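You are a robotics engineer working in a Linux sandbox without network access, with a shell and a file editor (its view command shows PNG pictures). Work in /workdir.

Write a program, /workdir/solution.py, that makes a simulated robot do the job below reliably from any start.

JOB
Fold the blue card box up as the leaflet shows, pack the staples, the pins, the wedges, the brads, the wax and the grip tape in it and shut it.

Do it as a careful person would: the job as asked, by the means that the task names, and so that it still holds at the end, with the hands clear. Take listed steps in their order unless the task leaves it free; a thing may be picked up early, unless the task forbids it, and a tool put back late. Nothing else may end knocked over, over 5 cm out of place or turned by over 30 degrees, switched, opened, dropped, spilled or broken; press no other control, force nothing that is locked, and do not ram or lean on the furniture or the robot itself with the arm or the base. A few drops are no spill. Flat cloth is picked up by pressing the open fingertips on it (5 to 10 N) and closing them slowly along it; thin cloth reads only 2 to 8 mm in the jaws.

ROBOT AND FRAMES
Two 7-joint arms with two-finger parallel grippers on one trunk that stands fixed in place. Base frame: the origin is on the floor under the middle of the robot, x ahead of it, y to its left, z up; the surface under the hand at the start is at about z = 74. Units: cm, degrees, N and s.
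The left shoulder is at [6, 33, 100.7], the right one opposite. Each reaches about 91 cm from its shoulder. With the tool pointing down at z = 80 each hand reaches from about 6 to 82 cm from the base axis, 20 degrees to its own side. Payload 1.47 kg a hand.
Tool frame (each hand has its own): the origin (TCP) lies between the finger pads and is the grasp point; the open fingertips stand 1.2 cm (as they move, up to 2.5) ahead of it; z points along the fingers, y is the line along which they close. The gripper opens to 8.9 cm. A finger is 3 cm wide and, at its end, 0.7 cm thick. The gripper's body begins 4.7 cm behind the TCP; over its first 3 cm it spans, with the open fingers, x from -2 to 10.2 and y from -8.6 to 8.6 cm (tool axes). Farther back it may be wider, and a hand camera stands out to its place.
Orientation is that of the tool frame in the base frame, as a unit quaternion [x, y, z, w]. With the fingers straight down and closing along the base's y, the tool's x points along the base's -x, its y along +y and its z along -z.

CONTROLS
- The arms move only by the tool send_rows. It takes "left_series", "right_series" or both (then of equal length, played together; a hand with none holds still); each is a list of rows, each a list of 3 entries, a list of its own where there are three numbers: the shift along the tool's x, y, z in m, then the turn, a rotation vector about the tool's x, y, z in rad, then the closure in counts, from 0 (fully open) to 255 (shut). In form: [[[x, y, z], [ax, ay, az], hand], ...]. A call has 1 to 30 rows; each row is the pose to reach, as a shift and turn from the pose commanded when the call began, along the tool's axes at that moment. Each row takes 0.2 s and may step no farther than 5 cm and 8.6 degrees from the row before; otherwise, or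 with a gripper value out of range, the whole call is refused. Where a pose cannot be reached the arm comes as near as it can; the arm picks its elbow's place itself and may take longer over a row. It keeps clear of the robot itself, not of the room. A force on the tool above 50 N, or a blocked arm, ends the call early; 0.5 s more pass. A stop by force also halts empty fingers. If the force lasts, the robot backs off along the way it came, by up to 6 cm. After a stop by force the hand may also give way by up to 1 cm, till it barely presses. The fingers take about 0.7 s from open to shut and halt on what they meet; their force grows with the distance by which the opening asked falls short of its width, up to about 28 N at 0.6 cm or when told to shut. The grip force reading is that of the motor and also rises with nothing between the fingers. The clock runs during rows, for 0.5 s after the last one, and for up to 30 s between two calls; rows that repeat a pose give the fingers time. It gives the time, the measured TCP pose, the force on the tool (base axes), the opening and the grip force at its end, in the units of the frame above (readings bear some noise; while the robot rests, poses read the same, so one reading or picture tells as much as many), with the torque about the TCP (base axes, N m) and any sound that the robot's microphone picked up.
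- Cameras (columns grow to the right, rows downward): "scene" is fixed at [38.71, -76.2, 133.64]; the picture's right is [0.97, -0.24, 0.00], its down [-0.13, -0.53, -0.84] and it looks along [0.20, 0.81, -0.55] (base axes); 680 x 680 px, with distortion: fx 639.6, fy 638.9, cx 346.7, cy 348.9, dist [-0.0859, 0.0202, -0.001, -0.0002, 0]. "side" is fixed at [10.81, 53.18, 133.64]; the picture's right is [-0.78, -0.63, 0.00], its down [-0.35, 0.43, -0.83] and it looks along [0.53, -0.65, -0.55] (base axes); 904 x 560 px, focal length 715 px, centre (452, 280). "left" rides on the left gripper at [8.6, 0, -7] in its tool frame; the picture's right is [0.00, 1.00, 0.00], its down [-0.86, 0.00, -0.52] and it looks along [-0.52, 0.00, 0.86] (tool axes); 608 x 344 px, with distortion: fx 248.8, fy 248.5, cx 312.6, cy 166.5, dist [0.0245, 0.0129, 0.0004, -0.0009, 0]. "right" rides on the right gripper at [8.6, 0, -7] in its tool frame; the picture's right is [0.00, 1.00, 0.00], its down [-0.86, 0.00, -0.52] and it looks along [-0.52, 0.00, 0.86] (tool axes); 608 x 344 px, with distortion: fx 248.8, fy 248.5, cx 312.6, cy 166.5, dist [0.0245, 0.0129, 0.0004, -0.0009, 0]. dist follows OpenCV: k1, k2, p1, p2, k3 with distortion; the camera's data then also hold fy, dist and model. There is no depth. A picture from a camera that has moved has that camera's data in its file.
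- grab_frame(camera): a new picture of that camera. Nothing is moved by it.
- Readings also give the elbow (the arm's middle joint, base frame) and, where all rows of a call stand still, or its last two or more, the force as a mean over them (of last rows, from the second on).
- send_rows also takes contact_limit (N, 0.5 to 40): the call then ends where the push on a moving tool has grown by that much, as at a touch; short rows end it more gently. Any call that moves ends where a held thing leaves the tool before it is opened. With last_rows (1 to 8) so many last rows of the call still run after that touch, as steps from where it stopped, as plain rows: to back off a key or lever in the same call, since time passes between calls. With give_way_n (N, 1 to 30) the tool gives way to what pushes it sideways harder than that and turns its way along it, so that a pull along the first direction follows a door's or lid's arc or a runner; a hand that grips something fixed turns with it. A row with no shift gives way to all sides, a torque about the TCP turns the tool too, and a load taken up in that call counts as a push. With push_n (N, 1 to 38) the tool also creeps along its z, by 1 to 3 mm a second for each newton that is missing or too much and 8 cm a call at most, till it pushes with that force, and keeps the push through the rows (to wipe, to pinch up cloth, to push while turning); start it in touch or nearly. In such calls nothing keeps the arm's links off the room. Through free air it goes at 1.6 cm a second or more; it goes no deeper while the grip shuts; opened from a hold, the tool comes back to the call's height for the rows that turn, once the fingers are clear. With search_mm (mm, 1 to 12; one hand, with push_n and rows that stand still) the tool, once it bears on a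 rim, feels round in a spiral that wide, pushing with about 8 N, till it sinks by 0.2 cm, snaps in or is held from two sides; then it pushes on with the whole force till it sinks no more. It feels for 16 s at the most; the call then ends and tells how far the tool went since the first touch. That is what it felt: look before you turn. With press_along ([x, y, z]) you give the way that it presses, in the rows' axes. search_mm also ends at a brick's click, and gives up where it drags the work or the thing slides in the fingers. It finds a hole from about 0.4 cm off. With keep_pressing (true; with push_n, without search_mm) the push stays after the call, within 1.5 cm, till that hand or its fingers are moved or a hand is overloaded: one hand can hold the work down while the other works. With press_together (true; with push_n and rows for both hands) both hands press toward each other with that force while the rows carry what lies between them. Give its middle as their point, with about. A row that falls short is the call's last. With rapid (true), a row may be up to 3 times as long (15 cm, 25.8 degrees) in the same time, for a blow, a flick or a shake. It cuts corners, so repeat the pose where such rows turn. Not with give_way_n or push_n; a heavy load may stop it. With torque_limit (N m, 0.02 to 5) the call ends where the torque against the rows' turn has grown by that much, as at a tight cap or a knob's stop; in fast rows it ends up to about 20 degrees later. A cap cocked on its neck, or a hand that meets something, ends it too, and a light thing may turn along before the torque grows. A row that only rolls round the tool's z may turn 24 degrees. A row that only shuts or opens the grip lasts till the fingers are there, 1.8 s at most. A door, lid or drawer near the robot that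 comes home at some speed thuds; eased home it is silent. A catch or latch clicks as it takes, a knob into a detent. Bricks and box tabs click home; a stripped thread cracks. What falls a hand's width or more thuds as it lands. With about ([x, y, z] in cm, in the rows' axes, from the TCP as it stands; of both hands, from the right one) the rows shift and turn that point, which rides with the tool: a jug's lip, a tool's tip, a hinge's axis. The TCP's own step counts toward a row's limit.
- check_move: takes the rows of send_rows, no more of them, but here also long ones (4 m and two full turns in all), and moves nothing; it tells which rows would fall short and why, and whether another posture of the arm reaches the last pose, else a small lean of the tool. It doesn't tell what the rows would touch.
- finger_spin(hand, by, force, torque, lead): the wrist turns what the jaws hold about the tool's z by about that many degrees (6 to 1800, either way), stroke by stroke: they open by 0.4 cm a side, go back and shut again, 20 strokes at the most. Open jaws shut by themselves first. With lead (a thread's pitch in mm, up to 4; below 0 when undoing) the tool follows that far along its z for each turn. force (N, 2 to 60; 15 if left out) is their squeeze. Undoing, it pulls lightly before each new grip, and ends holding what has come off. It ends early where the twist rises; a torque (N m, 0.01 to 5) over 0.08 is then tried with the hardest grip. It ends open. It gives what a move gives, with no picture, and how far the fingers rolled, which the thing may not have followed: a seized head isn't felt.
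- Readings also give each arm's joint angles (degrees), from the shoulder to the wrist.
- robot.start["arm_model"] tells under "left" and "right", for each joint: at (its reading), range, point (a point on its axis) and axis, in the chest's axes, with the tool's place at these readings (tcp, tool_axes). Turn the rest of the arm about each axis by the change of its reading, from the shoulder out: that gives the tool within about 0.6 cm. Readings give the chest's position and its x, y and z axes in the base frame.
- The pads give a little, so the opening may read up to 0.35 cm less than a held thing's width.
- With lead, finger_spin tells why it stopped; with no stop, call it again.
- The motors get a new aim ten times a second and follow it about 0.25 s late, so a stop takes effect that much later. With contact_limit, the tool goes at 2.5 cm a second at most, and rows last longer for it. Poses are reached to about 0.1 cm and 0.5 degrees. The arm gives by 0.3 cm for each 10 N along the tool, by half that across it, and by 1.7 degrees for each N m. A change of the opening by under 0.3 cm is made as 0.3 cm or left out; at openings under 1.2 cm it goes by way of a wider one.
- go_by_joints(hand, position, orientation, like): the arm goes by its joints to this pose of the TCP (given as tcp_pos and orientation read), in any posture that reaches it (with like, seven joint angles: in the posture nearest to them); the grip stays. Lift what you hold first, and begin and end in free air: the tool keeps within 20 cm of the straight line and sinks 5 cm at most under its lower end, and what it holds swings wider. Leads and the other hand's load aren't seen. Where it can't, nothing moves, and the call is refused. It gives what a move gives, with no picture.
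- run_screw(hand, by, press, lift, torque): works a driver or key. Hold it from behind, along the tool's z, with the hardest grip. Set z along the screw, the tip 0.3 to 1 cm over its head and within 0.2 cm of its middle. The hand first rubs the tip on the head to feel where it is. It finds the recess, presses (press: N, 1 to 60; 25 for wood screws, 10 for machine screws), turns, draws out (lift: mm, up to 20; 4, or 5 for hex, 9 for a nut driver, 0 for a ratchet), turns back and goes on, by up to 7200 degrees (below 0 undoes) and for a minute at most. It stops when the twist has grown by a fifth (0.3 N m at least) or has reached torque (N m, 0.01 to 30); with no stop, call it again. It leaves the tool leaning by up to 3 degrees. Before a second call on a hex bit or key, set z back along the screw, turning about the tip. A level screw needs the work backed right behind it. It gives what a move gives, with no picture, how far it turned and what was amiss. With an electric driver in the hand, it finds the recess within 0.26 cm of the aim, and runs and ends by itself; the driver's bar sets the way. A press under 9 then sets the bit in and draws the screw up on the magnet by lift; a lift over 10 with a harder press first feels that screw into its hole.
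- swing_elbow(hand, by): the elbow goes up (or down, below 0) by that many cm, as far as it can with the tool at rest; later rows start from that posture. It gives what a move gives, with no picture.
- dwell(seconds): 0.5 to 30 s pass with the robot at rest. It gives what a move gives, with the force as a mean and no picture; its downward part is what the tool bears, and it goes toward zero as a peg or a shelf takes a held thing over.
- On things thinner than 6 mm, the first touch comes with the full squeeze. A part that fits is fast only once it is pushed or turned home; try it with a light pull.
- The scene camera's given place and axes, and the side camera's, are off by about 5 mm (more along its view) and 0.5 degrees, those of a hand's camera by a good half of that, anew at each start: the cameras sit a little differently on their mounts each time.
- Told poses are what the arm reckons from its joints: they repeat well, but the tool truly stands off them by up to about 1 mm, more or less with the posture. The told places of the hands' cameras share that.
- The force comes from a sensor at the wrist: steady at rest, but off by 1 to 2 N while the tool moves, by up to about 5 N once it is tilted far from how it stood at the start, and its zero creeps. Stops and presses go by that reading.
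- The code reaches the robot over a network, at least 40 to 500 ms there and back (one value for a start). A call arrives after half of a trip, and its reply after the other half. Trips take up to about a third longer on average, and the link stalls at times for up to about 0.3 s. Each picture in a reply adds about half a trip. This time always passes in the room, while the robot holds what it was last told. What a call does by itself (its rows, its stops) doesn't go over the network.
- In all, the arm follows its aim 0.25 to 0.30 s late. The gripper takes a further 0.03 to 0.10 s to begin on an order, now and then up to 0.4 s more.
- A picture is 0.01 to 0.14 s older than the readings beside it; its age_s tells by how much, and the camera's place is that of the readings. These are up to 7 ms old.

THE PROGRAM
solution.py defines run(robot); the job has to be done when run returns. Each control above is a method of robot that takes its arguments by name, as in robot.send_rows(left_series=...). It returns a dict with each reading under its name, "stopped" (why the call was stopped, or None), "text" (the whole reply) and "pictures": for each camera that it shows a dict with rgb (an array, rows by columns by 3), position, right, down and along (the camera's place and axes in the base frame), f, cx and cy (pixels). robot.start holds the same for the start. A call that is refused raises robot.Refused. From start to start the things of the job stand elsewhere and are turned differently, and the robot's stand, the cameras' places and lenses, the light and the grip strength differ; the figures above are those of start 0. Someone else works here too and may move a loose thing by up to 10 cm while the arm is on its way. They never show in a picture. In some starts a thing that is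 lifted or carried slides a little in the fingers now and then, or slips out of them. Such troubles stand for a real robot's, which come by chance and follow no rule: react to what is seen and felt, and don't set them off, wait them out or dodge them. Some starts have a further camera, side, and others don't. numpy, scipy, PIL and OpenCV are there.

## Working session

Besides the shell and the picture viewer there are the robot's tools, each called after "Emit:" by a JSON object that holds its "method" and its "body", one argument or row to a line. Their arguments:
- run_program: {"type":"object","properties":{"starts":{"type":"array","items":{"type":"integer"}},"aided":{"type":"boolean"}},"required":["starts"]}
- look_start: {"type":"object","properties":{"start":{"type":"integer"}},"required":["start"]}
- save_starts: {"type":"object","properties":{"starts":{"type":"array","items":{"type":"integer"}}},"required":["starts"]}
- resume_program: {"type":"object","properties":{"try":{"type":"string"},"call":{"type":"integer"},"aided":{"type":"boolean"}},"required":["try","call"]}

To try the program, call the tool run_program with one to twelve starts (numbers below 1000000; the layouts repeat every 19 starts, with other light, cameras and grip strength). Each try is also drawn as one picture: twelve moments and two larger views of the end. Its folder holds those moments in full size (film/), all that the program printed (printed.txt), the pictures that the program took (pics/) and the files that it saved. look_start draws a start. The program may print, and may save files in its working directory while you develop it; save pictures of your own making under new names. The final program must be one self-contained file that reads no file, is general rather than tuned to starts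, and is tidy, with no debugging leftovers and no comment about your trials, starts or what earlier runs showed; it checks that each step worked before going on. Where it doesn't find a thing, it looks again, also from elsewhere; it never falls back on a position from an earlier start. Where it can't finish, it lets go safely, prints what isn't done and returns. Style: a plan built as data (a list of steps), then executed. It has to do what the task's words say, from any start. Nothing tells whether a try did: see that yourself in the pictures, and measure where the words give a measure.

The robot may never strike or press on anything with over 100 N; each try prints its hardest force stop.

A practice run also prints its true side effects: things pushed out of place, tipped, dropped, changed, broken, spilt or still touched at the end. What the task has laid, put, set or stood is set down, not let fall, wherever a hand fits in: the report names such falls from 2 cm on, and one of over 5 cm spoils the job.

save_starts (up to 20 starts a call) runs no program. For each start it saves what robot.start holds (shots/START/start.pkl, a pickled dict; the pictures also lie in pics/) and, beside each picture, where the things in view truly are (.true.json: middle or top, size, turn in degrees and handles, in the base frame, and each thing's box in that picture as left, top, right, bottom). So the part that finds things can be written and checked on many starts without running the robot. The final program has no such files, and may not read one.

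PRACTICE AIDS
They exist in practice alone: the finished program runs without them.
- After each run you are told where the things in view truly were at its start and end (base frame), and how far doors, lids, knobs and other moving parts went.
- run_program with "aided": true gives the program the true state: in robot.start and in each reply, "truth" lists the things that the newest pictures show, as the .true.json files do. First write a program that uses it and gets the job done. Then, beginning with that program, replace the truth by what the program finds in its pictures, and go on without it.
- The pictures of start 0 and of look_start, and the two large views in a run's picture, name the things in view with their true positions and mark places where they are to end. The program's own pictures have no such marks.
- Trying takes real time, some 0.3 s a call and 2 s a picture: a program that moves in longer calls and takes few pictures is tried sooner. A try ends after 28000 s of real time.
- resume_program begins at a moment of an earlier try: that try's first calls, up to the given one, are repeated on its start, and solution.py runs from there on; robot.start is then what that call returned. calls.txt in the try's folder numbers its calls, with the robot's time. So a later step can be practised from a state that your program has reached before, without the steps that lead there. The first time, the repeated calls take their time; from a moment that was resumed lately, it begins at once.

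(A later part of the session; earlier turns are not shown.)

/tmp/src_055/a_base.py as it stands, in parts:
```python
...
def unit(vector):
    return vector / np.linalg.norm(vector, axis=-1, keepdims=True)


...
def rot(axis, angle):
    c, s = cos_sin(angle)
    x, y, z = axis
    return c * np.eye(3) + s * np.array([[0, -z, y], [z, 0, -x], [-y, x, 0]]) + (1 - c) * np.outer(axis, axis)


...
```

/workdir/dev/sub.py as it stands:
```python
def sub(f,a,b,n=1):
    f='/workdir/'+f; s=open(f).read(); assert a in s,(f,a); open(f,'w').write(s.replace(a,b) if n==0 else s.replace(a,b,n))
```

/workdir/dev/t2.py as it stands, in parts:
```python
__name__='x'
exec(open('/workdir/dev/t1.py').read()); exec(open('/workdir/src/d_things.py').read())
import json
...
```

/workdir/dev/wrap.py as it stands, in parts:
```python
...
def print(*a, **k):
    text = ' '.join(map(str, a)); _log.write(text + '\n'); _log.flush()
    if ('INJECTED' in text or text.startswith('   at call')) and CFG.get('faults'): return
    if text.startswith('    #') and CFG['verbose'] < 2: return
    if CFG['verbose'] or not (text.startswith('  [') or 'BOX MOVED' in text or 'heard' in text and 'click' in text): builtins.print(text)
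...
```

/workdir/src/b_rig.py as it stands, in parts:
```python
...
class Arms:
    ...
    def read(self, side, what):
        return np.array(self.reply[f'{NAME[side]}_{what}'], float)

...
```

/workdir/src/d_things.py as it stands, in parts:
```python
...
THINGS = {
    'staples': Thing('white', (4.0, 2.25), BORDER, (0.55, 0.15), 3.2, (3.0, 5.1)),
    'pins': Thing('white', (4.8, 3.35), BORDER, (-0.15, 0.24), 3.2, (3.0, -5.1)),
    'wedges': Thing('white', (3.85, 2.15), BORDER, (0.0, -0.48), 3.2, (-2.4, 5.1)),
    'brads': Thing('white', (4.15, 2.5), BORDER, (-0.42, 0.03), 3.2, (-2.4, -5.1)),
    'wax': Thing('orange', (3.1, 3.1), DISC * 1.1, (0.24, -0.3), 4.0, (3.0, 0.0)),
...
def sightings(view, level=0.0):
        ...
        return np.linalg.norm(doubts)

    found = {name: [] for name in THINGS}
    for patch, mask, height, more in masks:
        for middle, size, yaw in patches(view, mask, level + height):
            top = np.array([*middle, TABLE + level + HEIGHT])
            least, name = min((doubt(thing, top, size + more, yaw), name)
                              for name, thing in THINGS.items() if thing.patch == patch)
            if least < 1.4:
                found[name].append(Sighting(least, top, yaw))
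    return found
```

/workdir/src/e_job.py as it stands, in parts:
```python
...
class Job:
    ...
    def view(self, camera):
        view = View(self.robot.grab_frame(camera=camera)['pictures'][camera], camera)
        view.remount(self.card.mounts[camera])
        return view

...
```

```bash
cd /workdir; grep -h "press_wall_top" runs/07[012]*/log.txt | tail -60 | cut -c1-200
```

```text
    #369 press_wall_top:968 l [ 2.89 14.15 17.03] d[-0.02  0.05  0.03] F[-1. -0. -1.] w0.00 g22 r [-7.32 -4.52  5.1 ] d[0.18 0.08 1.15] F[-7. -3. 19.] w0.00 g21
    #370 press_wall_top:968 l [ 2.88 14.15 17.04] d[-0.03  0.04  0.04] F[-1. -0. -1.] w0.00 g22 r [-7.24 -4.5   5.08] d[0.26 0.1  1.37] F[-9. -4. 24.] w0.00 g23
    #560 press_wall_top:967 l [-7.52  4.65  5.61] d[-0.02  0.05  0.01] F[-1.  0. -1.] w0.00 g21 r [ -5.99 -18.97  17.01] d[0.01 0.03 0.01] F[-0. -0.  0.] w0.00 g23
    #561 press_wall_top:968 l [-7.4   4.59  5.11] d[ 0.1  -0.01  0.48] F[-3.  5. 11.] w0.00 g22 r [ -6.01 -18.97  17.03] d[-0.01  0.03  0.03] F[-0. -0.  0.] w0.00 g23
    #562 press_wall_top:968 l [-7.39  4.57  5.07] d[ 0.11 -0.03  0.95] F[-5.  9. 21.] w0.00 g21 r [ -6.03 -18.97  17.04] d[-0.03  0.03  0.04] F[-0. -0.  0.] w0.00 g23
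    #563 press_wall_top:968 l [-7.39  4.56  5.04] d[ 0.11 -0.04  1.07] F[-6. 11. 26.] w0.00 g22 r [ -6.03 -18.96  17.04] d[-0.03  0.04  0.04] F[-0. -0.  0.] w0.00 g23
    #564 press_wall_top:967 l [-7.48 -4.54  5.6 ] d[0.02 0.06 0.  ] F[-1.  0. -1.] w0.00 g21 r [ -5.99 -18.99  17.01] d[0.01 0.01 0.01] F[-0.  0.  0.] w0.00 g23
    #565 press_wall_top:968 l [-7.41 -4.56  5.07] d[0.09 0.04 0.44] F[-2.  4.  7.] w0.00 g22 r [ -6.01 -18.97  17.02] d[-0.01  0.03  0.02] F[-0.  0.  0.] w0.00 g22
    #566 press_wall_top:968 l [-7.36 -4.66  5.05] d[ 0.14 -0.06  1.06] F[-5.  9. 19.] w0.00 g22 r [ -6.02 -18.96  17.04] d[-0.02  0.04  0.04] F[-0.  0.  0.] w0.00 g23
    #567 press_wall_top:968 l [-7.26 -4.89  5.05] d[ 0.24 -0.29  1.24] F[-4.  7. 22.] w0.00 g22 r [ -6.02 -18.96  17.04] d[-0.02  0.04  0.04] F[-0.  0.  0.] w0.00 g23
    #208 press_wall_top:967 l [-7.53  4.57  5.58] d[-0.03 -0.03 -0.02] F[ 0. -1.  0.] w0.00 g20 r [  3.18 -14.13  17.03] d[0.05 0.05 0.03] F[ 1. -0. -0.] w0.00 g23
    #209 press_wall_top:968 l [-7.33  4.53  5.19] d[ 0.17 -0.07  0.56] F[-1.  2.  9.] w0.00 g22 r [  3.17 -14.13  17.04] d[0.04 0.05 0.04] F[ 1. -0. -0.] w0.00 g22
    #210 press_wall_top:968 l [-7.23  4.44  5.16] d[ 0.27 -0.16  1.14] F[-4.  4. 18.] w0.00 g22 r [  3.15 -14.12  17.05] d[0.02 0.06 0.05] F[ 1. -0. -0.] w0.00 g23
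    #211 press_wall_top:968 l [-7.21  4.43  5.13] d[ 0.29 -0.17  1.39] F[-6.  6. 23.] w0.00 g22 r [  3.14 -14.12  17.06] d[0.01 0.06 0.06] F[ 1. -0. -0.] w0.00 g23
    #212 press_wall_top:967 l [-7.5  -4.63  5.64] d[ 0.   -0.03  0.04] F[ 0. -0.  0.] w0.00 g20 r [  3.18 -14.14  17.03] d[0.05 0.04 0.03] F[ 1. -0. -0.] w0.00 g22
    #213 press_wall_top:968 l [-7.37 -4.7   5.19] d[ 0.13 -0.1   0.56] F[-1.  2.  8.] w0.00 g22 r [  3.17 -14.13  17.04] d[0.04 0.05 0.04] F[ 0. -0. -0.] w0.00 g22
    #214 press_wall_top:968 l [-7.27 -4.8   5.16] d[ 0.23 -0.2   1.2 ] F[-3.  4. 17.] w0.00 g21 r [  3.15 -14.12  17.05] d[0.02 0.06 0.05] F[ 0. -0. -0.] w0.00 g22
    #215 press_wall_top:968 l [-7.25 -4.81  5.13] d[ 0.25 -0.21  1.46] F[-5.  7. 22.] w0.00 g22 r [  3.14 -14.11  17.06] d[0.01 0.07 0.06] F[ 0. -0. -0.] w0.00 g23
    #341 press_wall_top:967 l [-7.51  4.63  5.6 ] d[-0.01  0.03  0.  ] F[ 0. -0.  0.] w0.00 g22 r [  3.08 -14.04  17.01] d[ 0.06 -0.03  0.01] F[ 0. -0. -0.] w0.00 g23
    #342 press_wall_top:968 l [-7.3   4.57  5.24] d[ 0.2  -0.03  0.61] F[-1.  3. 10.] w0.00 g22 r [  3.06 -14.03  17.02] d[ 0.05 -0.02  0.02] F[ 0. -0. -0.] w0.00 g23
    #343 press_wall_top:968 l [-7.2   4.51  5.15] d[ 0.3  -0.09  1.11] F[-4.  6. 19.] w0.00 g22 r [  3.01 -14.02  17.07] d[ 0.   -0.    0.07] F[ 0. -0. -0.] w0.00 g23
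    #344 press_wall_top:968 l [-7.17  4.48  5.12] d[ 0.33 -0.12  1.31] F[-4.  6. 21.] w0.00 g22 r [  3.01 -14.02  17.07] d[ 0.   -0.    0.07] F[ 0. -0. -0.] w0.00 g23
    #345 press_wall_top:968 l [-7.16  4.47  5.11] d[ 0.34 -0.13  1.45] F[-5.  7. 25.] w0.00 g22 r [  3.01 -14.02  17.07] d[-0.   -0.    0.07] F[ 0. -0. -0.] w0.00 g22
    #346 press_wall_top:967 l [-7.52 -4.62  5.61] d[-0.02 -0.02  0.01] F[ 0. -0.  0.] w0.00 g23 r [  3.04 -14.03  17.04] d[ 0.03 -0.02  0.04] F[ 0. -0. -1.] w0.00 g22
    #347 press_wall_top:968 l [-7.41 -4.67  5.17] d[ 0.09 -0.07  0.54] F[-1.  2.  8.] w0.00 g22 r [  3.03 -14.02  17.05] d[ 0.02 -0.01  0.05] F[ 0. -0. -1.] w0.00 g23
    #348 press_wall_top:968 l [-7.23 -4.82  5.16] d[ 0.27 -0.22  1.2 ] F[-3.  4. 17.] w0.00 g22 r [  3.02 -14.01  17.06] d[ 0.01 -0.    0.06] F[ 0. -0. -1.] w0.00 g23
    #349 press_wall_top:968 l [-7.21 -4.83  5.14] d[ 0.29 -0.23  1.49] F[-4.  6. 22.] w0.00 g22 r [  3.01 -14.01  17.07] d[0.   0.01 0.07] F[ 0. -0. -1.] w0.00 g23
    #533 press_wall_top:967 l [-6.04 19.01 16.99] d[-0.04  0.01 -0.01] F[ 0. -0.  0.] w0.00 g22 r [-7.57  4.61  5.62] d[-0.07  0.01  0.02] F[-0. -1. -0.] w0.00 g23
    #534 press_wall_top:968 l [-6.06 19.01 17.  ] d[-0.06  0.01 -0.  ] F[ 0. -0.  0.] w0.00 g22 r [-7.44  4.62  5.1 ] d[0.06 0.02 0.47] F[-2. -4. 10.] w0.00 g22
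    #535 press_wall_top:968 l [-6.08 19.   17.01] d[-0.08 -0.    0.01] F[ 0. -0.  0.] w0.00 g22 r [-7.4   4.64  5.05] d[0.1  0.04 0.96] F[-6. -7. 22.] w0.00 g22
    #536 press_wall_top:967 l [-6.04 19.01 16.99] d[-0.04  0.01 -0.01] F[ 0. -0.  0.] w0.00 g22 r [-7.51 -4.55  5.61] d[-0.01  0.05  0.01] F[-0. -1. -1.] w0.00 g23
    #537 press_wall_top:968 l [-6.05 19.01 17.  ] d[-0.05  0.01 -0.  ] F[ 0. -0.  0.] w0.00 g22 r [-7.35 -4.52  5.09] d[0.15 0.08 0.46] F[-2. -2.  8.] w0.00 g22
    #538 press_wall_top:968 l [-6.08 19.02 17.01] d[-0.08  0.02  0.01] F[ 0. -0.  0.] w0.00 g22 r [-7.33 -4.51  5.05] d[0.17 0.09 1.04] F[-7. -5. 22.] w0.00 g22
    #210 press_wall_top:967 l [-7.48  4.61  5.6 ] d[0.02 0.01 0.  ] F[ 1. -1.  0.] w0.00 g23 r [  2.87 -14.32  17.05] d[-0.    0.    0.05] F[ 0.  0. -0.] w0.00 g22
    #211 press_wall_top:968 l [-7.36  4.58  5.12] d[ 0.14 -0.02  0.49] F[-0.  1.  8.] w0.00 g22 r [  2.86 -14.31  17.06] d[-0.01  0.    0.06] F[ 0. -0. -0.] w0.00 g22
    #212 press_wall_top:968 l [-7.29  4.57  5.06] d[ 0.21 -0.03  1.1 ] F[-5.  5. 18.] w0.00 g22 r [  2.84 -14.3   17.08] d[-0.03  0.01  0.08] F[ 0.  0. -0.] w0.00 g23
    #213 press_wall_top:968 l [-7.23  4.5   5.05] d[ 0.27 -0.1   1.36] F[-6.  6. 23.] w0.00 g22 r [  2.83 -14.29  17.08] d[-0.04  0.02  0.08] F[-0. -0. -0.] w0.00 g23
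    #214 press_wall_top:967 l [-7.54 -4.65  5.64] d[-0.04 -0.05  0.04] F[ 1. -1.  0.] w0.00 g23 r [  2.87 -14.33  17.05] d[-0.   -0.01  0.05] F[-0. -0. -0.] w0.00 g23
    #215 press_wall_top:968 l [-7.46 -4.68  5.08] d[ 0.04 -0.08  0.45] F[-0. -0.  7.] w0.00 g22 r [  2.86 -14.31  17.06] d[-0.01  0.01  0.06] F[ 0.  0. -0.] w0.00 g23
    #216 press_wall_top:968 l [-7.24 -4.82  5.05] d[ 0.26 -0.22  1.12] F[-2.  3. 15.] w0.00 g22 r [  2.85 -14.3   17.07] d[-0.02  0.01  0.07] F[ 0.  0. -0.] w0.00 g23
    #217 press_wall_top:968 l [-7.23 -4.82  5.04] d[ 0.27 -0.22  1.49] F[-4.  5. 21.] w0.00 g22 r [  2.84 -14.29  17.08] d[-0.03  0.02  0.08] F[-0.  0. -0.] w0.00 g23
    #218 press_wall_top:968 l [-7.21 -4.84  5.03] d[ 0.29 -0.24  1.63] F[-5.  5. 23.] w0.00 g22 r [  2.83 -14.29  17.08] d[-0.04  0.02  0.08] F[-0.  0. -0.] w0.00 g23
    #342 press_wall_top:967 l [-7.52  4.61  5.58] d[-0.02  0.01 -0.02] F[ 0. -1.  0.] w0.00 g23 r [  2.96 -14.01  16.96] d[-0.06 -0.01 -0.04] F[ 0.  0. -0.] w0.00 g21
    #343 press_wall_top:968 l [-7.37  4.6   5.14] d[0.13 0.   0.51] F[-1.  1.  8.] w0.00 g22 r [  2.95 -14.01  16.97] d[-0.07 -0.01 -0.03] F[ 0.  0. -0.] w0.00 g21
    #344 press_wall_top:968 l [-7.27  4.51  5.09] d[ 0.23 -0.09  1.12] F[-4.  4. 18.] w0.00 g23 r [  2.93 -14.    16.99] d[-0.1   0.   -0.01] F[ 0.  0. -0.] w0.00 g21
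    #345 press_wall_top:968 l [-7.14  4.45  5.05] d[ 0.36 -0.15  1.36] F[-4.  4. 22.] w0.00 g22 r [  2.92 -14.    16.99] d[-0.11  0.   -0.01] F[ 0.  0. -0.] w0.00 g21
    #346 press_wall_top:968 l [-7.12  4.43  5.04] d[ 0.38 -0.17  1.5 ] F[-4.  5. 24.] w0.00 g22 r [  2.92 -14.    17.  ] d[-0.11  0.   -0.  ] F[ 0.  0. -0.] w0.00 g22
    #347 press_wall_top:967 l [-7.52 -4.59  5.65] d[-0.02  0.01  0.05] F[ 0. -1.  0.] w0.00 g23 r [  2.96 -14.02  16.96] d[-0.06 -0.02 -0.04] F[ 0.  0. -0.] w0.00 g21
    #348 press_wall_top:968 l [-7.44 -4.71  5.09] d[ 0.06 -0.11  0.46] F[-1.  1.  6.] w0.00 g22 r [  2.95 -14.01  16.97] d[-0.07 -0.01 -0.03] F[ 0.  0. -0.] w0.00 g21
    #349 press_wall_top:968 l [-7.28 -4.75  5.04] d[ 0.22 -0.15  1.14] F[-4.  5. 17.] w0.00 g22 r [  2.93 -14.    16.99] d[-0.1   0.   -0.01] F[ 1.  0. -0.] w0.00 g22
    #350 press_wall_top:968 l [-7.27 -4.77  5.02] d[ 0.23 -0.17  1.44] F[-4.  5. 20.] w0.00 g22 r [  2.93 -13.99  16.99] d[-0.1   0.01 -0.01] F[ 0.  0. -0.] w0.00 g21
    #351 press_wall_top:968 l [-7.24 -4.79  5.01] d[ 0.26 -0.19  1.61] F[-5.  7. 23.] w0.00 g22 r [  2.92 -13.99  17.  ] d[-0.11  0.01 -0.  ] F[ 1.  0. -0.] w0.00 g21
    #535 press_wall_top:967 l [-6.03 19.02 17.05] d[-0.03  0.02  0.05] F[ 1. -1.  1.] w0.00 g22 r [-7.5   4.54  5.59] d[ 0.   -0.06 -0.01] F[-0.  1. -0.] w0.00 g22
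    #536 press_wall_top:968 l [-6.05 19.01 17.06] d[-0.05  0.01  0.06] F[ 1. -1.  1.] w0.00 g22 r [-7.34  4.61  5.16] d[0.16 0.01 0.53] F[-2. -2.  8.] w0.00 g22
    #537 press_wall_top:968 l [-6.09 19.01 17.09] d[-0.09  0.01  0.09] F[ 1. -1.  1.] w0.00 g23 r [-7.29  4.64  5.11] d[0.21 0.04 1.13] F[-7. -5. 19.] w0.00 g22
    #538 press_wall_top:968 l [-6.1  19.01 17.09] d[-0.1   0.01  0.09] F[ 1. -1.  1.] w0.00 g23 r [-7.26  4.67  5.08] d[0.24 0.07 1.29] F[-8. -6. 23.] w0.00 g22
    #539 press_wall_top:967 l [-6.05 19.02 17.06] d[-0.05  0.02  0.06] F[ 1. -1.  1.] w0.00 g23 r [-7.5  -4.62  5.57] d[ 0.   -0.02 -0.03] F[-0.  1. -0.] w0.00 g22
    #540 press_wall_top:968 l [-6.07 19.01 17.07] d[-0.07  0.01  0.07] F[ 1. -1.  0.] w0.00 g23 r [-7.36 -4.58  5.1 ] d[0.14 0.02 0.47] F[-3. -2.  9.] w0.00 g22
    #541 press_wall_top:968 l [-6.09 19.02 17.09] d[-0.09  0.02  0.09] F[ 1. -1.  1.] w0.00 g23 r [-7.34 -4.57  5.07] d[0.16 0.03 1.03] F[-8. -3. 19.] w0.00 g21
    #542 press_wall_top:968 l [-6.1  19.02 17.09] d[-0.1   0.02  0.09] F[ 1. -1.  1.] w0.00 g23 r [-7.32 -4.56  5.05] d[0.18 0.04 1.21] F[-10.  -4.  24.] w0.00 g22
```

```bash
cd /workdir; cat /tmp/carry.py; echo ------; cat dev/close.py; echo -----; cat dev/sub.py; cat dev/pic.py
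```

```text
import glob,pickle,sys,re,numpy as np
src=open('/workdir/dev/sight.py').read().split('res=[]')[0]; exec(src)
for pat in sys.argv[2:]:
  for d in sorted(glob.glob(f'/workdir/runs/{pat}*')):
    L=LAY[int(d.split('start')[-1])%19]; out=[]
    for f in sorted(glob.glob(d+'/pics/*.png'))[-130:]:
        if 'scene' in f or 'side' in f: continue
        j=json.load(open(f[:-4]+'.json')); e=np.array(j['position'])
        if not 15.9<e[2]-74<17.1 or abs(j['along'][2]+.86)>.03: continue
        v=loadpic(f); x=v.axes@np.array([0,-.86,-.52]); tool=v.eye-x*8.6
        if np.linalg.norm(tool[:2]-L['blue card box'][:2])>10: continue
        s=sightings(v,6.3); c=[f'{n[:2]}{(p.at-tool)@x:+.1f}/{p.doubt:.2f}' for n in THINGS for p in s[n] if np.linalg.norm((p.at-tool)[:2])<2]
        out.append(','.join(c) or '-')
    print(d[-7:],' | '.join(out))
------
# doubts in close views + wood stability; usage: close.py SRC RUNS
import glob,pickle,sys,re,numpy as np
src=open('/workdir/dev/sight.py').read().split('res=[]')[0]; exec(src)
for pat in sys.argv[2:]:
  for d in sorted(glob.glob(f'/workdir/runs/{pat}*')):
    L=LAY[int(d.split('start')[-1])%19]; W={'left':[],'right':[]}; hov={n:[] for n in THINGS}; tray=[]
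    for f in sorted(glob.glob(d+'/pics/*.png')):
        if 'scene' in f or 'side' in f: continue
        v=loadpic(f); w=wood_colour(np.log(cv2.GaussianBlur(v.rgb,(0,0),.7)+10)[::2,::2]); W[v.camera].append((w[0]-w[2],f[-14:-4]))
        if v.eye[2]>74+19.5 or abs(v.axes[2,2]+.86)>.03: continue
        ax=v.eye+v.axes@np.array([0,-.52,.86])*0; tool=v.eye+v.axes@np.array([0,.86,.52])*8.6
        for n in THINGS:
            if n in L and np.linalg.norm(tool[:2]-L[n][:2])<2.5:
                s=[(x.doubt,np.linalg.norm(x.at[:2]-L[n][:2])) for x in sightings(v)[n] if np.linalg.norm(x.at[:2]-L[n][:2])<2.5]
                hov[n].append(min(s) if s else (9,0))
        if np.linalg.norm(tool[:2]-L['blue card box'][:2])<9.5 and 17.6<v.eye[2]-74<19.2:
            s=sightings(v,.3); t=min(((np.linalg.norm(x.at[:2]-tool[:2])>1.5,x.doubt,n) for n in THINGS for x in s[n]),default=(1,9,'-'))
            tray.append(f'{t[2][:2]}{t[1]:.1f}' if not t[0] else '-'+f[-14:-4])
    dev=[(round(float(x-np.median([a for a,_ in w])),2),n) for w in W.values() for x,n in w if abs(x-np.median([a for a,_ in w]))>.07]
    print(d[-11:],'hover',*(f'{n[:2]}{max(h)[0]:.2f}' for n,h in hov.items() if h),'tapeerr',*(f'{e:.1f}' for _,e in hov['grip tape']),'| tray',*tray,'|',*dev,flush=True)
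-----
def sub(f,a,b,n=1):
    f='/workdir/'+f; s=open(f).read(); assert a in s,(f,a); open(f,'w').write(s.replace(a,b) if n==0 else s.replace(a,b,n))
import sys,glob,cv2,numpy as np
d=glob.glob(f'/workdir/runs/{sys.argv[1]}')[0]
ims=[]
for a in sys.argv[2:]:
    f=glob.glob(f'{d}/pics/{a}*.png')[0]; im=cv2.imread(f)
    if im.shape[0]!=344: im=cv2.resize(im[200:585],(608,344),interpolation=cv2.INTER_AREA)
    cv2.putText(im,f.split('/')[-1],(5,20),0,.6,(0,0,255),2); ims.append(im)
if len(ims)%2: ims.append(0*ims[0])
cv2.imwrite('/tmp/m.png',np.vstack([np.hstack(ims[i:i+2]) for i in range(0,len(ims),2)]))
```

```bash
cd /workdir; cat src/c_card.py
```

```text
# ---------------------------------------------------------------------------- pictures

WOOD = np.array([0.17, 0, -0.27])  # The logarithms of the table's red, green and blue in white light, less the green's.


def wood_colour(logs):
    """The colour of the table's wood in a picture that is given as logarithms."""
    red, green, blue = np.moveaxis(logs, 2, 0)
    warmth = red - blue
    wood = (warmth > 0.15) & (warmth < 1.1) & (np.abs(red - green - 0.4 * warmth) < 0.15) & (red > 4.28)
    if not wood.any():
        return WOOD + np.median(green)
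    # In warm light the floor looks brown as well, but it stays the greyer of the two.
    return np.median(logs[wood & (warmth > np.percentile(warmth[wood], 80) - 0.2)], 0)


class View:
    """One picture.  `mount` corrects its camera's place (cm) and turn (degrees), in the camera's axes."""

    def __init__(self, picture, camera):
        self.camera, self.picture = camera, picture
        self.rgb = np.asarray(picture['rgb'], np.float32)
        logs = np.log(cv2.GaussianBlur(self.rgb, (0, 0), 0.7) + 10)
        wood = wood_colour(logs[::2, ::2])
        red, green, blue = np.moveaxis(logs - wood, 2, 0)
        self.tints = red - green, blue - green, green  # How much redder, bluer and brighter than the wood each pixel is.
        red, _, blue = np.moveaxis((self.rgb + 10) * np.exp(WOOD + wood[1] - wood) - 10, 2, 0)
        self.blueness = blue - red
        self.dark = self.rgb.max(2) < 62
        is_blue = self.blueness > 0.18 * (blue + red) + 6
        # Card may lie behind the black hands, and in the scene's picture behind the white arms.
        white = (self.blueness > -0.12 * (blue + red)) | (self.rgb.min(2) > 235)
        unknown = self.dark | (camera == 'scene') & white
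        self.evidence = np.where(is_blue, 1, np.where(unknown, 0, -1)).astype(np.float32)
        self.remount(np.zeros(6))

    def remount(self, mount):
        axes = np.array([self.picture[name] for name in ('right', 'down', 'along')]).T
        self.eye = self.picture['position'] + axes @ mount[:3]
        self.axes = axes @ from_rotvec(np.radians(mount[3:]))

    def project(self, points):
        """Pixels of points of the base frame; those behind the camera come to lie far outside."""
        x, y, z = np.moveaxis((points - self.eye) @ self.axes, -1, 0)
        x, y = x / np.maximum(z, 0.5), y / np.maximum(z, 0.5)
        k1, k2, p1, p2, _ = self.picture.get('dist', np.zeros(5))
        r2 = np.minimum(x * x + y * y, 2.5)
        gain = 1 + r2 * (k1 + r2 * k2) + 2 * np.clip(p1 * y + p2 * x, -0.01, 0.01)
        return np.stack([self.picture['cx'] + self.picture['f'] * (x * gain + p2 * r2),
                         self.picture['cy'] + self.picture.get('fy', self.picture['f']) * (y * gain + p1 * r2)], -1)

    def cover(self, outlines):
        mask = np.zeros(self.dark.shape, np.uint8)
        for outline in outlines:
            cv2.fillPoly(mask, [np.round(outline * 8).astype(np.int32)], 1, shift=3)
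        return mask


def sample(image, pixels, outside=0.0):
    """The picture's values at these pixels, interpolated."""
    return map_coordinates(image, [pixels[..., 1], pixels[..., 0]], np.float32, order=1, cval=outside)


# ---------------------------------------------------------------------------- the card

def both_sides(*corners):
    return [*corners, *((u, -v) for u, v in reversed(corners))]


# The flat blank: each panel's parent, a point and the axis of its crease, and its outline.
PANELS = {
    'floor': (None, (0, 0), Y, both_sides((-6.9, 8.65), (6.9, 8.65))),
    'front wall': ('floor', (-6.9, 0), Y, both_sides((-11.7, 8.6), (-6.9, 8.6))),
    'wall top': ('front wall', (-11.7, 0), Y, both_sides((-12.33, 8.3), (-11.7, 8.3))),
    'inner wall': ('wall top', (-12.33, 0), Y, both_sides(
        (-16.8, 2.9), (-17.15, 2.9), (-17.15, 6.4), (-16.8, 6.4), (-16.8, 8.05), (-12.33, 8.05))),
    'back wall': ('floor', (6.9, 0), -Y, both_sides((6.9, 8.6), (11.7, 8.6))),
    'lid': ('back wall', (11.7, 0), -Y, both_sides((11.7, 8.15), (24.45, 8.15))),
    'tuck': ('lid', (24.45, 0), -Y, both_sides((24.45, 7.6), (28.3, 6.5))),
}
for _side, _name in NAME.items():
    for _part, _parent, _crease, _axis, _outline in (
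            ('side', 'floor', (0, 8.65), X * _side, [(-6.6, 8.65), (-6.6, 13.35), (6.6, 13.35), (6.6, 8.65)]),
            ('front ear', f'{_name} side', (-6.6, 0), Y,
             [(-6.6, 8.9), (-12.45, 8.9), (-12.45, 12.1), (-10.5, 13.15), (-6.6, 13.15)]),
            ('back ear', f'{_name} side', (6.6, 0), -Y,
             [(6.6, 8.9), (12.05, 8.9), (12.05, 12.1), (10.1, 13.15), (6.6, 13.15)]),
            ('wing', 'lid', (0, 8.15), X * _side,
             [(12.4, 8.15), (12.8, 9.5), (14.3, 10.95), (16.7, 12.1), (22.2, 12.1), (23.7, 8.15)])):
        PANELS[f'{_name} {_part}'] = (_parent, np.multiply(_crease, (1, _side)), _axis, np.multiply(_outline, (1, _side)))
CREASES = list(PANELS)[1:]


def along_outline(corners, step=0.6):
    """Points along an outline, each followed by one a little farther on."""
    corners, points = np.array(corners, float), []
    for start, end in zip(corners, np.roll(corners, -1, 0)):
        for t in np.linspace(0, 1, math.ceil(np.linalg.norm(end - start) / step), endpoint=False):
            points += [start + t * (end - start), start + t * (end - start) + 0.1 * unit(end - start)]
    return np.pad(points, ((0, 0), (0, 1)))


RIMS = {name: along_outline(panel[3]) for name, panel in PANELS.items()}


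def panel_frames(state):
    """The turn and shift that take each panel from the flat blank to the base frame."""
    frames = {'floor': (rot(Z, state['yaw']), np.array([state['x'], state['y'], TABLE + 0.15]))}
    for name in CREASES:
        parent, crease, axis, _ = PANELS[name]
        (turn, shift), fold, pivot = frames[parent], rot(axis, state[name]), np.array([*crease, 0.0])
        frames[name] = (turn @ fold, shift + turn @ (pivot - fold @ pivot))
    return frames


def outlines(frames, view):
    """The pixels of the panels' rims, on the faces that the camera sees."""
    faces = [RIMS[name] @ turn.T + shift + turn[:, 2] * math.copysign(0.15, (view.eye - shift) @ turn[:, 2])
             for name, (turn, shift) in frames.items()]
    return np.split(view.project(np.vstack(faces)), np.cumsum([len(face) for face in faces[:-1]]))


def find_edges(frames, view, reach):
    """Pairs points of the model's silhouette with the blue's edge, at most `reach` pixels across.

    Returns their numbers, their outward directions, the edge's pixels and how many were sought.
    """
    rims = outlines(frames, view)
    mask, pixels = view.cover(rims), np.vstack(rims)
    at, normal = pixels[::2], unit((pixels[1::2] - pixels[::2]) @ [[0, 1], [-1, 0]] + 1e-9)
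    normal *= np.where(sample(mask, at + 3 * normal) > 0.5, -1, 1)[:, None]
    inner, close, outer = (sample(mask, at + k * normal, 0.5) for k in (-3, 1.7, 6))
    hidden = (sample(view.evidence, at - 4 * normal) == 0) | (sample(view.evidence, at + 5 * normal) == 0)
    numbers = np.flatnonzero((inner > 0.9) & (close < 0.4) & (outer < 0.1) & ~hidden)
    at, normal, steps = at[numbers], normal[numbers], np.arange(-reach, reach + 0.1, 0.25)

    def line(image, shift):
        return sample(image, at[:, None] + (steps + shift)[:, None] * normal[:, None])

    drop = line(view.blueness, -1.2) - line(view.blueness, 1.2)
    drop *= (line(view.evidence, -2.5) > 0.5) & (line(view.evidence, 5) < -0.5)
    best = np.argmax(drop * (1 - 0.3 * (steps / reach) ** 2), 1)
    found = (drop[np.arange(len(best)), best] > 15) & (np.abs(steps[best]) < reach)
    return 2 * numbers[found], normal[found], (at + steps[best][:, None] * normal)[found], len(numbers)


class Card:
    """Where the box is and how far each crease is folded, as the pictures show it."""

    def __init__(self):
        self.state = {'x': 45.0, 'y': 0.0, 'yaw': 0.0, **dict.fromkeys(CREASES, 0.0)}
        self.mounts = {camera: np.zeros(6) for camera in (*NAME.values(), 'scene')}
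        self.locked = ()

    def search(self, views, span, swing):
        """Tries places all round the present one, and keeps the one that lies most on blue."""
        frames = panel_frames({**self.state, 'x': 0, 'y': 0, 'yaw': 0})
        points = np.vstack([(0.75 * RIMS[name] + 0.25 * RIMS[name].mean(0))[::14] @ turn.T + shift
                            for name, (turn, shift) in frames.items()])
        steps = np.arange(-span, span + 0.1, 1.2)
        places = np.array([[self.state['x'] + x, self.state['y'] + y, 0] for x in steps for y in steps])
        yaws = self.state['yaw'] + np.arange(-swing, swing + 0.1, 5)
        scores = np.array([sum(sample(view.evidence, view.project(places[:, None] + points @ rot(Z, yaw).T)).sum(1)
                               for view in views) for yaw in yaws])
        i, j = np.unravel_index(scores.argmax(), scores.shape)
        self.state.update(x=places[j, 0], y=places[j, 1], yaw=yaws[i])

    def agreement(self, views, changes):
        frames = panel_frames({**self.state, **changes})
        return sum(cv2.sumElems(view.evidence * view.cover(outlines(frames, view)))[0] for view in views)

    def scan(self, views, likely):
        """Gives creases the angles whose silhouette agrees best, starting from the `likely` and the present ones."""
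        guesses = [dict(likely), {crease: self.state[crease] for crease in likely}]
        for guess in guesses:
            for crease, start in list(guess.items()):
                guess[crease] = max(range(0, 121, 6), key=lambda angle: (
                    self.agreement(views, {**guess, crease: angle}) - 2 * abs(angle - start)))
        self.state.update(max(guesses, key=lambda guess: (
            self.agreement(views, guess) - 2 * sum(abs(guess[crease] - likely[crease]) for crease in likely))))

    def lock(self, creases):
        self.locked += creases
        self.state.update(dict.fromkeys(creases, 90))

    def loose(self):
        """The creases that have been folded and may still swing."""
        return [name for name in CREASES if self.state[name] > 3 and name not in self.locked]

    def fit(self, views, loose=(), calibrate=False):
        """Fits the place, the `loose` creases and maybe the cameras' mounts to the blue's edges.

        Returns the share of the silhouette that then lies on such an edge.
        """
        names = ['x', 'y', 'yaw', *loose]
        start = np.array([*(self.state[name] for name in names), *np.concatenate(list(self.mounts.values()))])
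        slack = np.array([3, 3, 10] + [12] * len(loose) + [0.2, 0.2, 0.5, 0.2, 0.2, 0.2] * 2 + [0.5] * 6)
        free = len(start) if calibrate else len(names)

        def apply(values):
            self.state.update(zip(names, values))
            self.mounts = dict(zip(self.mounts, values[len(names):].reshape(-1, 6)))
            for view in views:
                view.remount(self.mounts[view.camera])
            return panel_frames(self.state)

        def misses(values):
            frames = apply(values)
            return np.concatenate([((np.vstack(outlines(frames, view))[numbers] - edge) * normal).sum(1)
                                   for view, (numbers, normal, edge, _) in zip(views, pairs)])

        values = start.copy()
        for reach in (16, 12, 8, 6, 4, 3):
            frames = apply(values)
            pairs = [find_edges(frames, view, reach) for view in views]
            miss = misses(values)
            slope = np.array([(misses(values + 0.01 * d) - miss) / 0.01 for d in np.eye(len(start))[:free]]).T
            change, hold = np.zeros(free), 4 / slack[:free] ** 2
            for _ in range(8):
                weighted = slope.T / (1 + ((miss + slope @ change) / (reach / 4)) ** 2) ** 2
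                change = -np.linalg.solve(weighted @ slope + np.diag(hold), weighted @ miss + hold * (values - start)[:free])
            values[:free] += change
        return np.sum(np.abs(misses(values)) < 1.8) / max(40, sum(pair[3] for pair in pairs))
```

```bash
cd /workdir; cp -r src /tmp/src073; python3 - <<'E'
exec(open('/workdir/dev/sub.py').read())
sub('src/d_things.py', """            if least < 1.4:
                found""", """            if patch == 'white':  # A pale side face draws the patch out toward the camera.
                axes = rot(Z, yaw)[:, :2]
                top += axes @ (np.maximum(size - THINGS[name].size, 0) / 2 * unit((top - view.eye) @ axes))
            if least < 1.4:
                found""")
E
head -20 dev/sight.py; (python3 /tmp/carry.py /tmp/src073 073 > /tmp/c0.txt &  python3 /tmp/carry.py src 073 > /tmp/c1.txt; wait); cat /tmp/c0.txt; echo; cat /tmp/c1.txt
```

```text
# sightings on saved run pictures; usage: sight.py SRC RUNGLOB...
import pickle,glob,sys,cv2,json,re,numpy as np, collections
exec(''.join(open(f).read() for f in sorted(glob.glob(sys.argv[1]+'/[a-z]_*.py'))))
def loadpic(f):
    j=json.load(open(f[:-4]+'.json'))
    p={k:(np.array(v) if isinstance(v,list) else v) for k,v in j.items()}; p['rgb']=cv2.imread(f)[:,:,::-1]
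    return View(p,f.split('_')[-1][:-4])
LAY={}
for d in glob.glob('/workdir/shots/*'):
    n=int(d.split('/')[-1])%19
    for f in glob.glob(d+'/**/*.true.json',recursive=True):
        j=json.load(open(f)); j=j if isinstance(j,list) else j.get('things',j)
        for t in j:
            if t['name'] in THINGS or t['name']=='blue card box': LAY.setdefault(n,{})[t['name']]=np.array(t['centre'])
res=[]
for pat in sys.argv[2:]:
  for d in sorted(glob.glob(f'/workdir/runs/{pat}*')):
    L=LAY[int(d.split('start')[-1])%19]; log=open(d+'/log.txt').read()
    odd={n for n in THINGS if f'{n} moved' in log or f'"pack the {n}": it has slipped' in log or n not in L}
    m=re.search(r'\[(\d+) t=\d+ v\d+\] press the tabs home again',log); first=int(m.group(1)) if m else 999
start57 - | - | - | - | - | st+0.3/0.33,st+0.3/0.35 | pi+0.3/0.66,pi+0.3/0.47 | we+0.2/0.47,we+0.2/0.47 | br+0.5/0.44,br+0.5/0.36 | wa+0.2/0.52 | -
start58 - | - | - | - | st+0.4/0.61,st+0.4/0.60 | pi+0.1/0.16 | we-0.0/0.56,we-0.0/0.56 | br-0.1/0.32 | pi+0.3/0.74,pi-0.0/1.08,wa-0.1/0.54 | -
start73 - | - | - | - | - | - | st+0.4/0.39,st+0.4/0.39 | pi+0.8/0.72 | we+0.2/0.21 | br+0.4/0.37 | pi+0.8/1.03,br+1.0/1.25,wa+0.4/0.80 | -
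start74 - | - | - | - | st+0.3/0.69,st+0.3/0.71 | pi+0.1/0.32 | we+0.5/0.78 | br+0.3/0.33 | pi+0.2/1.10,br+0.4/0.98,wa+0.1/0.66 | -
start75 st+0.2/0.38,st+0.2/0.38 | pi+0.1/0.75 | we+0.3/0.34,we+0.3/0.34 | br-0.6/0.14
start76 - | - | - | - | st+0.0/0.39,st+0.1/0.37 | pi+0.1/0.66,pi+0.2/0.45 | we+0.2/0.25,we+0.2/0.25 | br+0.4/0.52,br+0.4/0.35 | wa-0.2/0.58 | -
start77 - | - | - | - | - | st+0.2/0.59,st+0.2/0.58 | pi-0.6/0.16,br-1.6/1.37 | we+0.1/0.46,we+0.1/0.45 | br-0.2/0.25 | pi+0.2/0.90,br+0.5/1.06,wa-0.1/0.49 | -
start78 - | - | - | - | st-0.3/0.70,st-0.3/0.72 | pi-0.4/0.23 | we-0.3/0.82,we-0.3/0.83 | br-0.1/0.22 | pi+0.5/0.14,br+0.5/1.12,wa-0.1/0.49 | -
start79 - | - | - | - | - | - | st-0.2/0.23,st-0.2/0.25 | pi+0.3/1.10 | we-0.3/0.36,we-0.3/0.36 | br+0.1/0.14 | wa+0.0/0.50 | -
start80 - | - | - | - | - | st+0.3/0.48,st+0.3/0.45 | pi-0.9/0.28 | we+0.3/0.50,we+0.3/0.50 | br-1.0/0.30 | wa-1.1/0.65 | -
start81 - | - | - | - | st+0.4/0.62,st+0.4/0.62 | pi-0.1/0.52,pi-0.0/0.33 | we+0.4/0.56,we+0.4/0.56 | br+0.0/0.34,br-0.0/0.14 | wa-0.2/0.45 | -
start82 - | - | - | - | - | st+0.4/0.25,st+0.4/0.27 | pi-0.3/0.13,br-1.4/1.35 | we+0.4/0.37,we+0.4/0.38 | br-0.0/0.09 | wa-0.1/0.51 | -

start57 - | - | - | - | - | st+0.2/0.33,st+0.2/0.35 | pi+0.3/0.66,pi+0.3/0.47 | we+0.1/0.47,we+0.1/0.47 | br+0.5/0.44,br+0.5/0.36 | wa+0.2/0.52 | -
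start58 - | - | - | - | st+0.4/0.61,st+0.4/0.60 | pi+0.1/0.16 | we-0.1/0.56,we-0.1/0.56 | br-0.1/0.32 | pi+0.3/0.74,pi-0.4/1.08,wa-0.1/0.54 | -
start73 - | - | - | - | - | - | st+0.4/0.39,st+0.4/0.39 | pi+0.5/0.72 | we+0.2/0.21 | br+0.4/0.37 | pi+0.8/1.03,br+1.0/1.25,wa+0.4/0.80 | -
start74 - | - | - | - | st+0.2/0.69,st+0.2/0.71 | pi+0.1/0.32 | we+0.3/0.78 | br+0.3/0.33 | pi+0.1/1.10,br+0.4/0.98,wa+0.1/0.66 | -
start75 st+0.2/0.38,st+0.2/0.38 | pi-0.2/0.75 | we+0.3/0.34,we+0.3/0.34 | br-0.6/0.14
start76 - | - | - | - | st+0.0/0.39,st+0.0/0.37 | pi+0.1/0.66,pi+0.2/0.45 | we+0.2/0.25,we+0.2/0.25 | br+0.4/0.52,br+0.4/0.35 | wa-0.2/0.58 | -
start77 - | - | - | - | - | st+0.2/0.59,st+0.2/0.58 | pi-0.6/0.16,br-1.7/1.37 | we+0.1/0.46,we+0.1/0.45 | br-0.2/0.25 | pi+0.2/0.90,br+0.4/1.06,wa-0.1/0.49 | -
start78 - | - | - | - | st-0.4/0.70,st-0.4/0.72 | pi-0.4/0.23 | we-0.5/0.82,we-0.5/0.83 | br-0.1/0.22 | pi+0.5/0.14,br+0.5/1.12,wa-0.1/0.49 | -
start79 - | - | - | - | - | - | st-0.2/0.23,st-0.2/0.25 | pi-0.2/1.10 | we-0.4/0.36,we-0.4/0.36 | br+0.1/0.14 | wa+0.0/0.50 | -
start80 - | - | - | - | - | st+0.3/0.48,st+0.3/0.45 | pi-1.0/0.28 | we+0.3/0.50,we+0.3/0.50 | br-1.1/0.30 | wa-1.1/0.65 | -
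start81 - | - | - | - | st+0.4/0.62,st+0.4/0.62 | pi-0.1/0.52,pi-0.0/0.33 | we+0.4/0.56,we+0.4/0.56 | br+0.0/0.34,br-0.0/0.14 | wa-0.2/0.45 | -
start82 - | - | - | - | - | st+0.3/0.25,st+0.3/0.27 | pi-0.3/0.13,br-1.4/1.35 | we+0.3/0.37,we+0.3/0.38 | br-0.1/0.09 | wa-0.1/0.51 | -
```

```bash
cd /workdir; grep -n "packed" src/*.py dev/*.py | cut -c1-170; grep -h " pack:" runs/072_start6[0-4]/log.txt | awk '{print $2}' | sort | uniq -c; cat dev/m
```

```text
src/e_job.py:32:        self.packed = []
src/g_pack.py:22:        for other in job.packed:
src/g_pack.py:35:    others = [arms.local(found[0].at) for other, found in job.things.items() if found and other not in (name, *job.packed)]
src/g_pack.py:125:        job.packed.append(name)
src/g_pack.py:160:    job.packed.append(name)
src/g_pack.py:283:    print('The box is folded, packed and shut.')
dev/e13.py:25:    g.look('packed',('scene','side'))
     24 pack:1234
     24 pack:1235
     24 pack:1238
     24 pack:1247
     24 pack:1249
     24 pack:1254
     24 pack:1255
     24 pack:1259
     24 pack:1260
     24 pack:1261
     24 pack:1263
cd /workdir/dev; (python3 mock.py 0 1 2 3 4 5 6 7 8 > /tmp/a.txt & python3 mock.py 9 10 11 12 13 14 15 16 17 18 > /tmp/b.txt; wait); cat /tmp/a.txt /tmp/b.txt
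```

```bash
cd /workdir; grep -h " pack:1255" runs/07[012]*/log.txt | python3 -c "
import sys,re,numpy as np
W=[]
for l in sys.stdin:
    for m in re.finditer(r'[lr] \[([^\]]*)\] d\[([^\]]*)\] F\[([^\]]*)\] w(\S+)',l):
        p=np.array(m.group(1).split(),float)
        if p[2]<5: W.append((p[2],*p[:2],*np.array(m.group(3).split(),float),float(m.group(4))))
W=np.array(sorted(W)); print(len(W)); np.set_printoptions(suppress=True); print(W[:5],W[-12:],sep='\n'); print(np.percentile(W[:,0],[5,50,95]))
"; grep -h -A14 " pack:1234" runs/072_start60/log.txt | head -16 | cut -c1-180
```

```text
69
[[ 0.92  3.53 -0.02  0.   -0.    0.    3.96]
 [ 0.93 -2.37  0.03  0.   -0.   -0.    3.98]
 [ 0.98 -2.31 -0.03  0.   -0.    1.    3.99]
 [ 0.98 -2.17  5.08  0.    0.    0.    3.19]
 [ 0.98  3.49  0.04  0.   -1.   -0.    3.92]]
[[ 1.18 -2.26  5.11  0.   -0.    1.    3.2 ]
 [ 1.18 -2.23  5.11 -1.   -0.    0.    3.19]
 [ 1.18  3.04  5.12  0.    2.   -0.    3.21]
 [ 1.19 -2.42  0.03  1.    1.    1.    4.  ]
 [ 1.19  3.07  5.09  0.   -0.    0.    3.19]
 [ 1.21  3.03  5.05 -0.   -1.   -0.    3.21]
 [ 1.21  3.12 -5.08  0.   -1.    0.    3.2 ]
 [ 1.22  3.11 -5.1  -0.   -0.    0.    3.21]
 [ 1.24 -2.51  5.08  0.    2.    1.    3.21]
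 [ 1.25 -2.39 -0.02 -0.    0.   -0.    3.96]
 [ 1.25  3.24  0.02 -0.   -1.    1.    4.  ]
 [ 1.28 -2.44 -0.04  0.   -0.    0.    4.  ]]
[0.98  1.12  1.232]
    #376 pack:1234 l [-22.4    6.47   4.03] d[ 0.   -0.01  0.03] F[-0. -0.  0.] w5.59 g0 r [  2.97 -20.97  16.98] d[-0.03  0.03 -0.02] F[ 0. -0. -0.] w0.00 g22
    #377 pack:1235 l [-22.39   6.48   0.91] d[ 0.02 -0.    0.01] F[-0. -0.  0.] w5.59 g0 r [  2.97 -20.97  16.97] d[-0.03  0.03 -0.03] F[ 0. -0. -0.] w0.00 g21
    #378 pack:1238 l [-22.42   6.48   0.98] d[-0.02 -0.    0.08] F[-0. -0.  0.] w3.19 g17 r [  2.97 -20.97  16.98] d[-0.03  0.03 -0.02] F[ 1. -0. -0.] w0.00 g22
    #379 pack:1247 l [-16.09   6.51   7.22] d[-0.09  0.02  0.02] F[-0. -0. -0.] w3.19 g17 r [  2.97 -20.97  16.98] d[-0.03  0.03 -0.02] F[ 0. -0. -0.] w0.00 g22
    #380 pack:1249 l [2.94 5.12 7.22] d[-0.06  0.02  0.02] F[-0. -0. -0.] w3.19 g16 r [  2.97 -20.97  16.97] d[-0.03  0.03 -0.03] F[ 1. -0. -0.] w0.00 g21
    #384 pack:1254 l [3.18 5.1  3.62] d[-0.03  0.    0.02] F[-0. -0. -0.] w3.19 g17 r [  2.97 -20.97  16.98] d[-0.03  0.03 -0.02] F[ 1. -0. -0.] w0.00 g21
    #385 pack:1255 l [3.23 5.12 1.12] d[-0.   -0.    0.03] F[ 0. -0.  0.] w3.19 g17 r [  2.97 -20.97  16.98] d[-0.03  0.03 -0.02] F[ 1. -0. -0.] w0.00 g21
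    #386 pack:1259 l [3.24 5.1  1.05] d[ 0.01 -0.02 -0.04] F[ 0. -0.  1.] w3.65 g0 r [  2.97 -20.97  16.98] d[-0.03  0.03 -0.02] F[ 1. -0. -0.] w0.00 g22
    #387 pack:1260 l [3.22 5.14 4.51] d[-0.01  0.03  0.01] F[-0. -0.  0.] w3.65 g0 r [  2.97 -20.97  16.98] d[-0.03  0.03 -0.02] F[ 1. -0. -0.] w0.00 g22
    #388 pack:1261 l [3.24 5.12 8.98] d[ 0.01  0.   -0.02] F[-0. -0.  0.] w6.92 g0 r [  2.97 -20.97  16.98] d[-0.03  0.03 -0.02] F[ 1. -0. -0.] w0.00 g22
    #390 pack:1263 l [ 3.2   5.13 13.98] d[-0.03  0.02 -0.02] F[-0. -0.  0.] w6.92 g0 r [  2.97 -20.97  16.97] d[-0.03  0.03 -0.03] F[ 1. -0. -0.] w0.00 g21
    #391 look:638 l [ 3.   13.97 17.05] d[ 0.   -0.03  0.05] F[-0. -0.  0.] w0.00 g20 r [  2.94 -13.96  16.97] d[-0.06  0.04 -0.03] F[ 1. -0. -0.] w0.00 g22
  [394 t=796 v17] pack the staples: q=0.74 err(-0.0,-0.1,-1) at(46,-12,-34) bw=39 tuck=49 lbe=89/87 lw=90/88 rw=93/91
    #395 hover_over:1184 l [ 2.98 21.   17.  ] d[-0.02  0.   -0.  ] F[-0. -0.  0.] w0.00 g20 r [  2.93 -13.97  16.97] d[-0.07  0.04 -0.03] F[ 1. -0. -0.] w0.00 g21
    #397 hover_over:1187 l [ 2.98 21.   16.99] d[-0.02  0.   -0.01] F[-0. -0.  0.] w0.00 g20 r [  2.49 -23.6   10.  ] d[-0.01 -0.02 -0.  ] F[ 1. -0. -0.] w5.59 g0
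--
```

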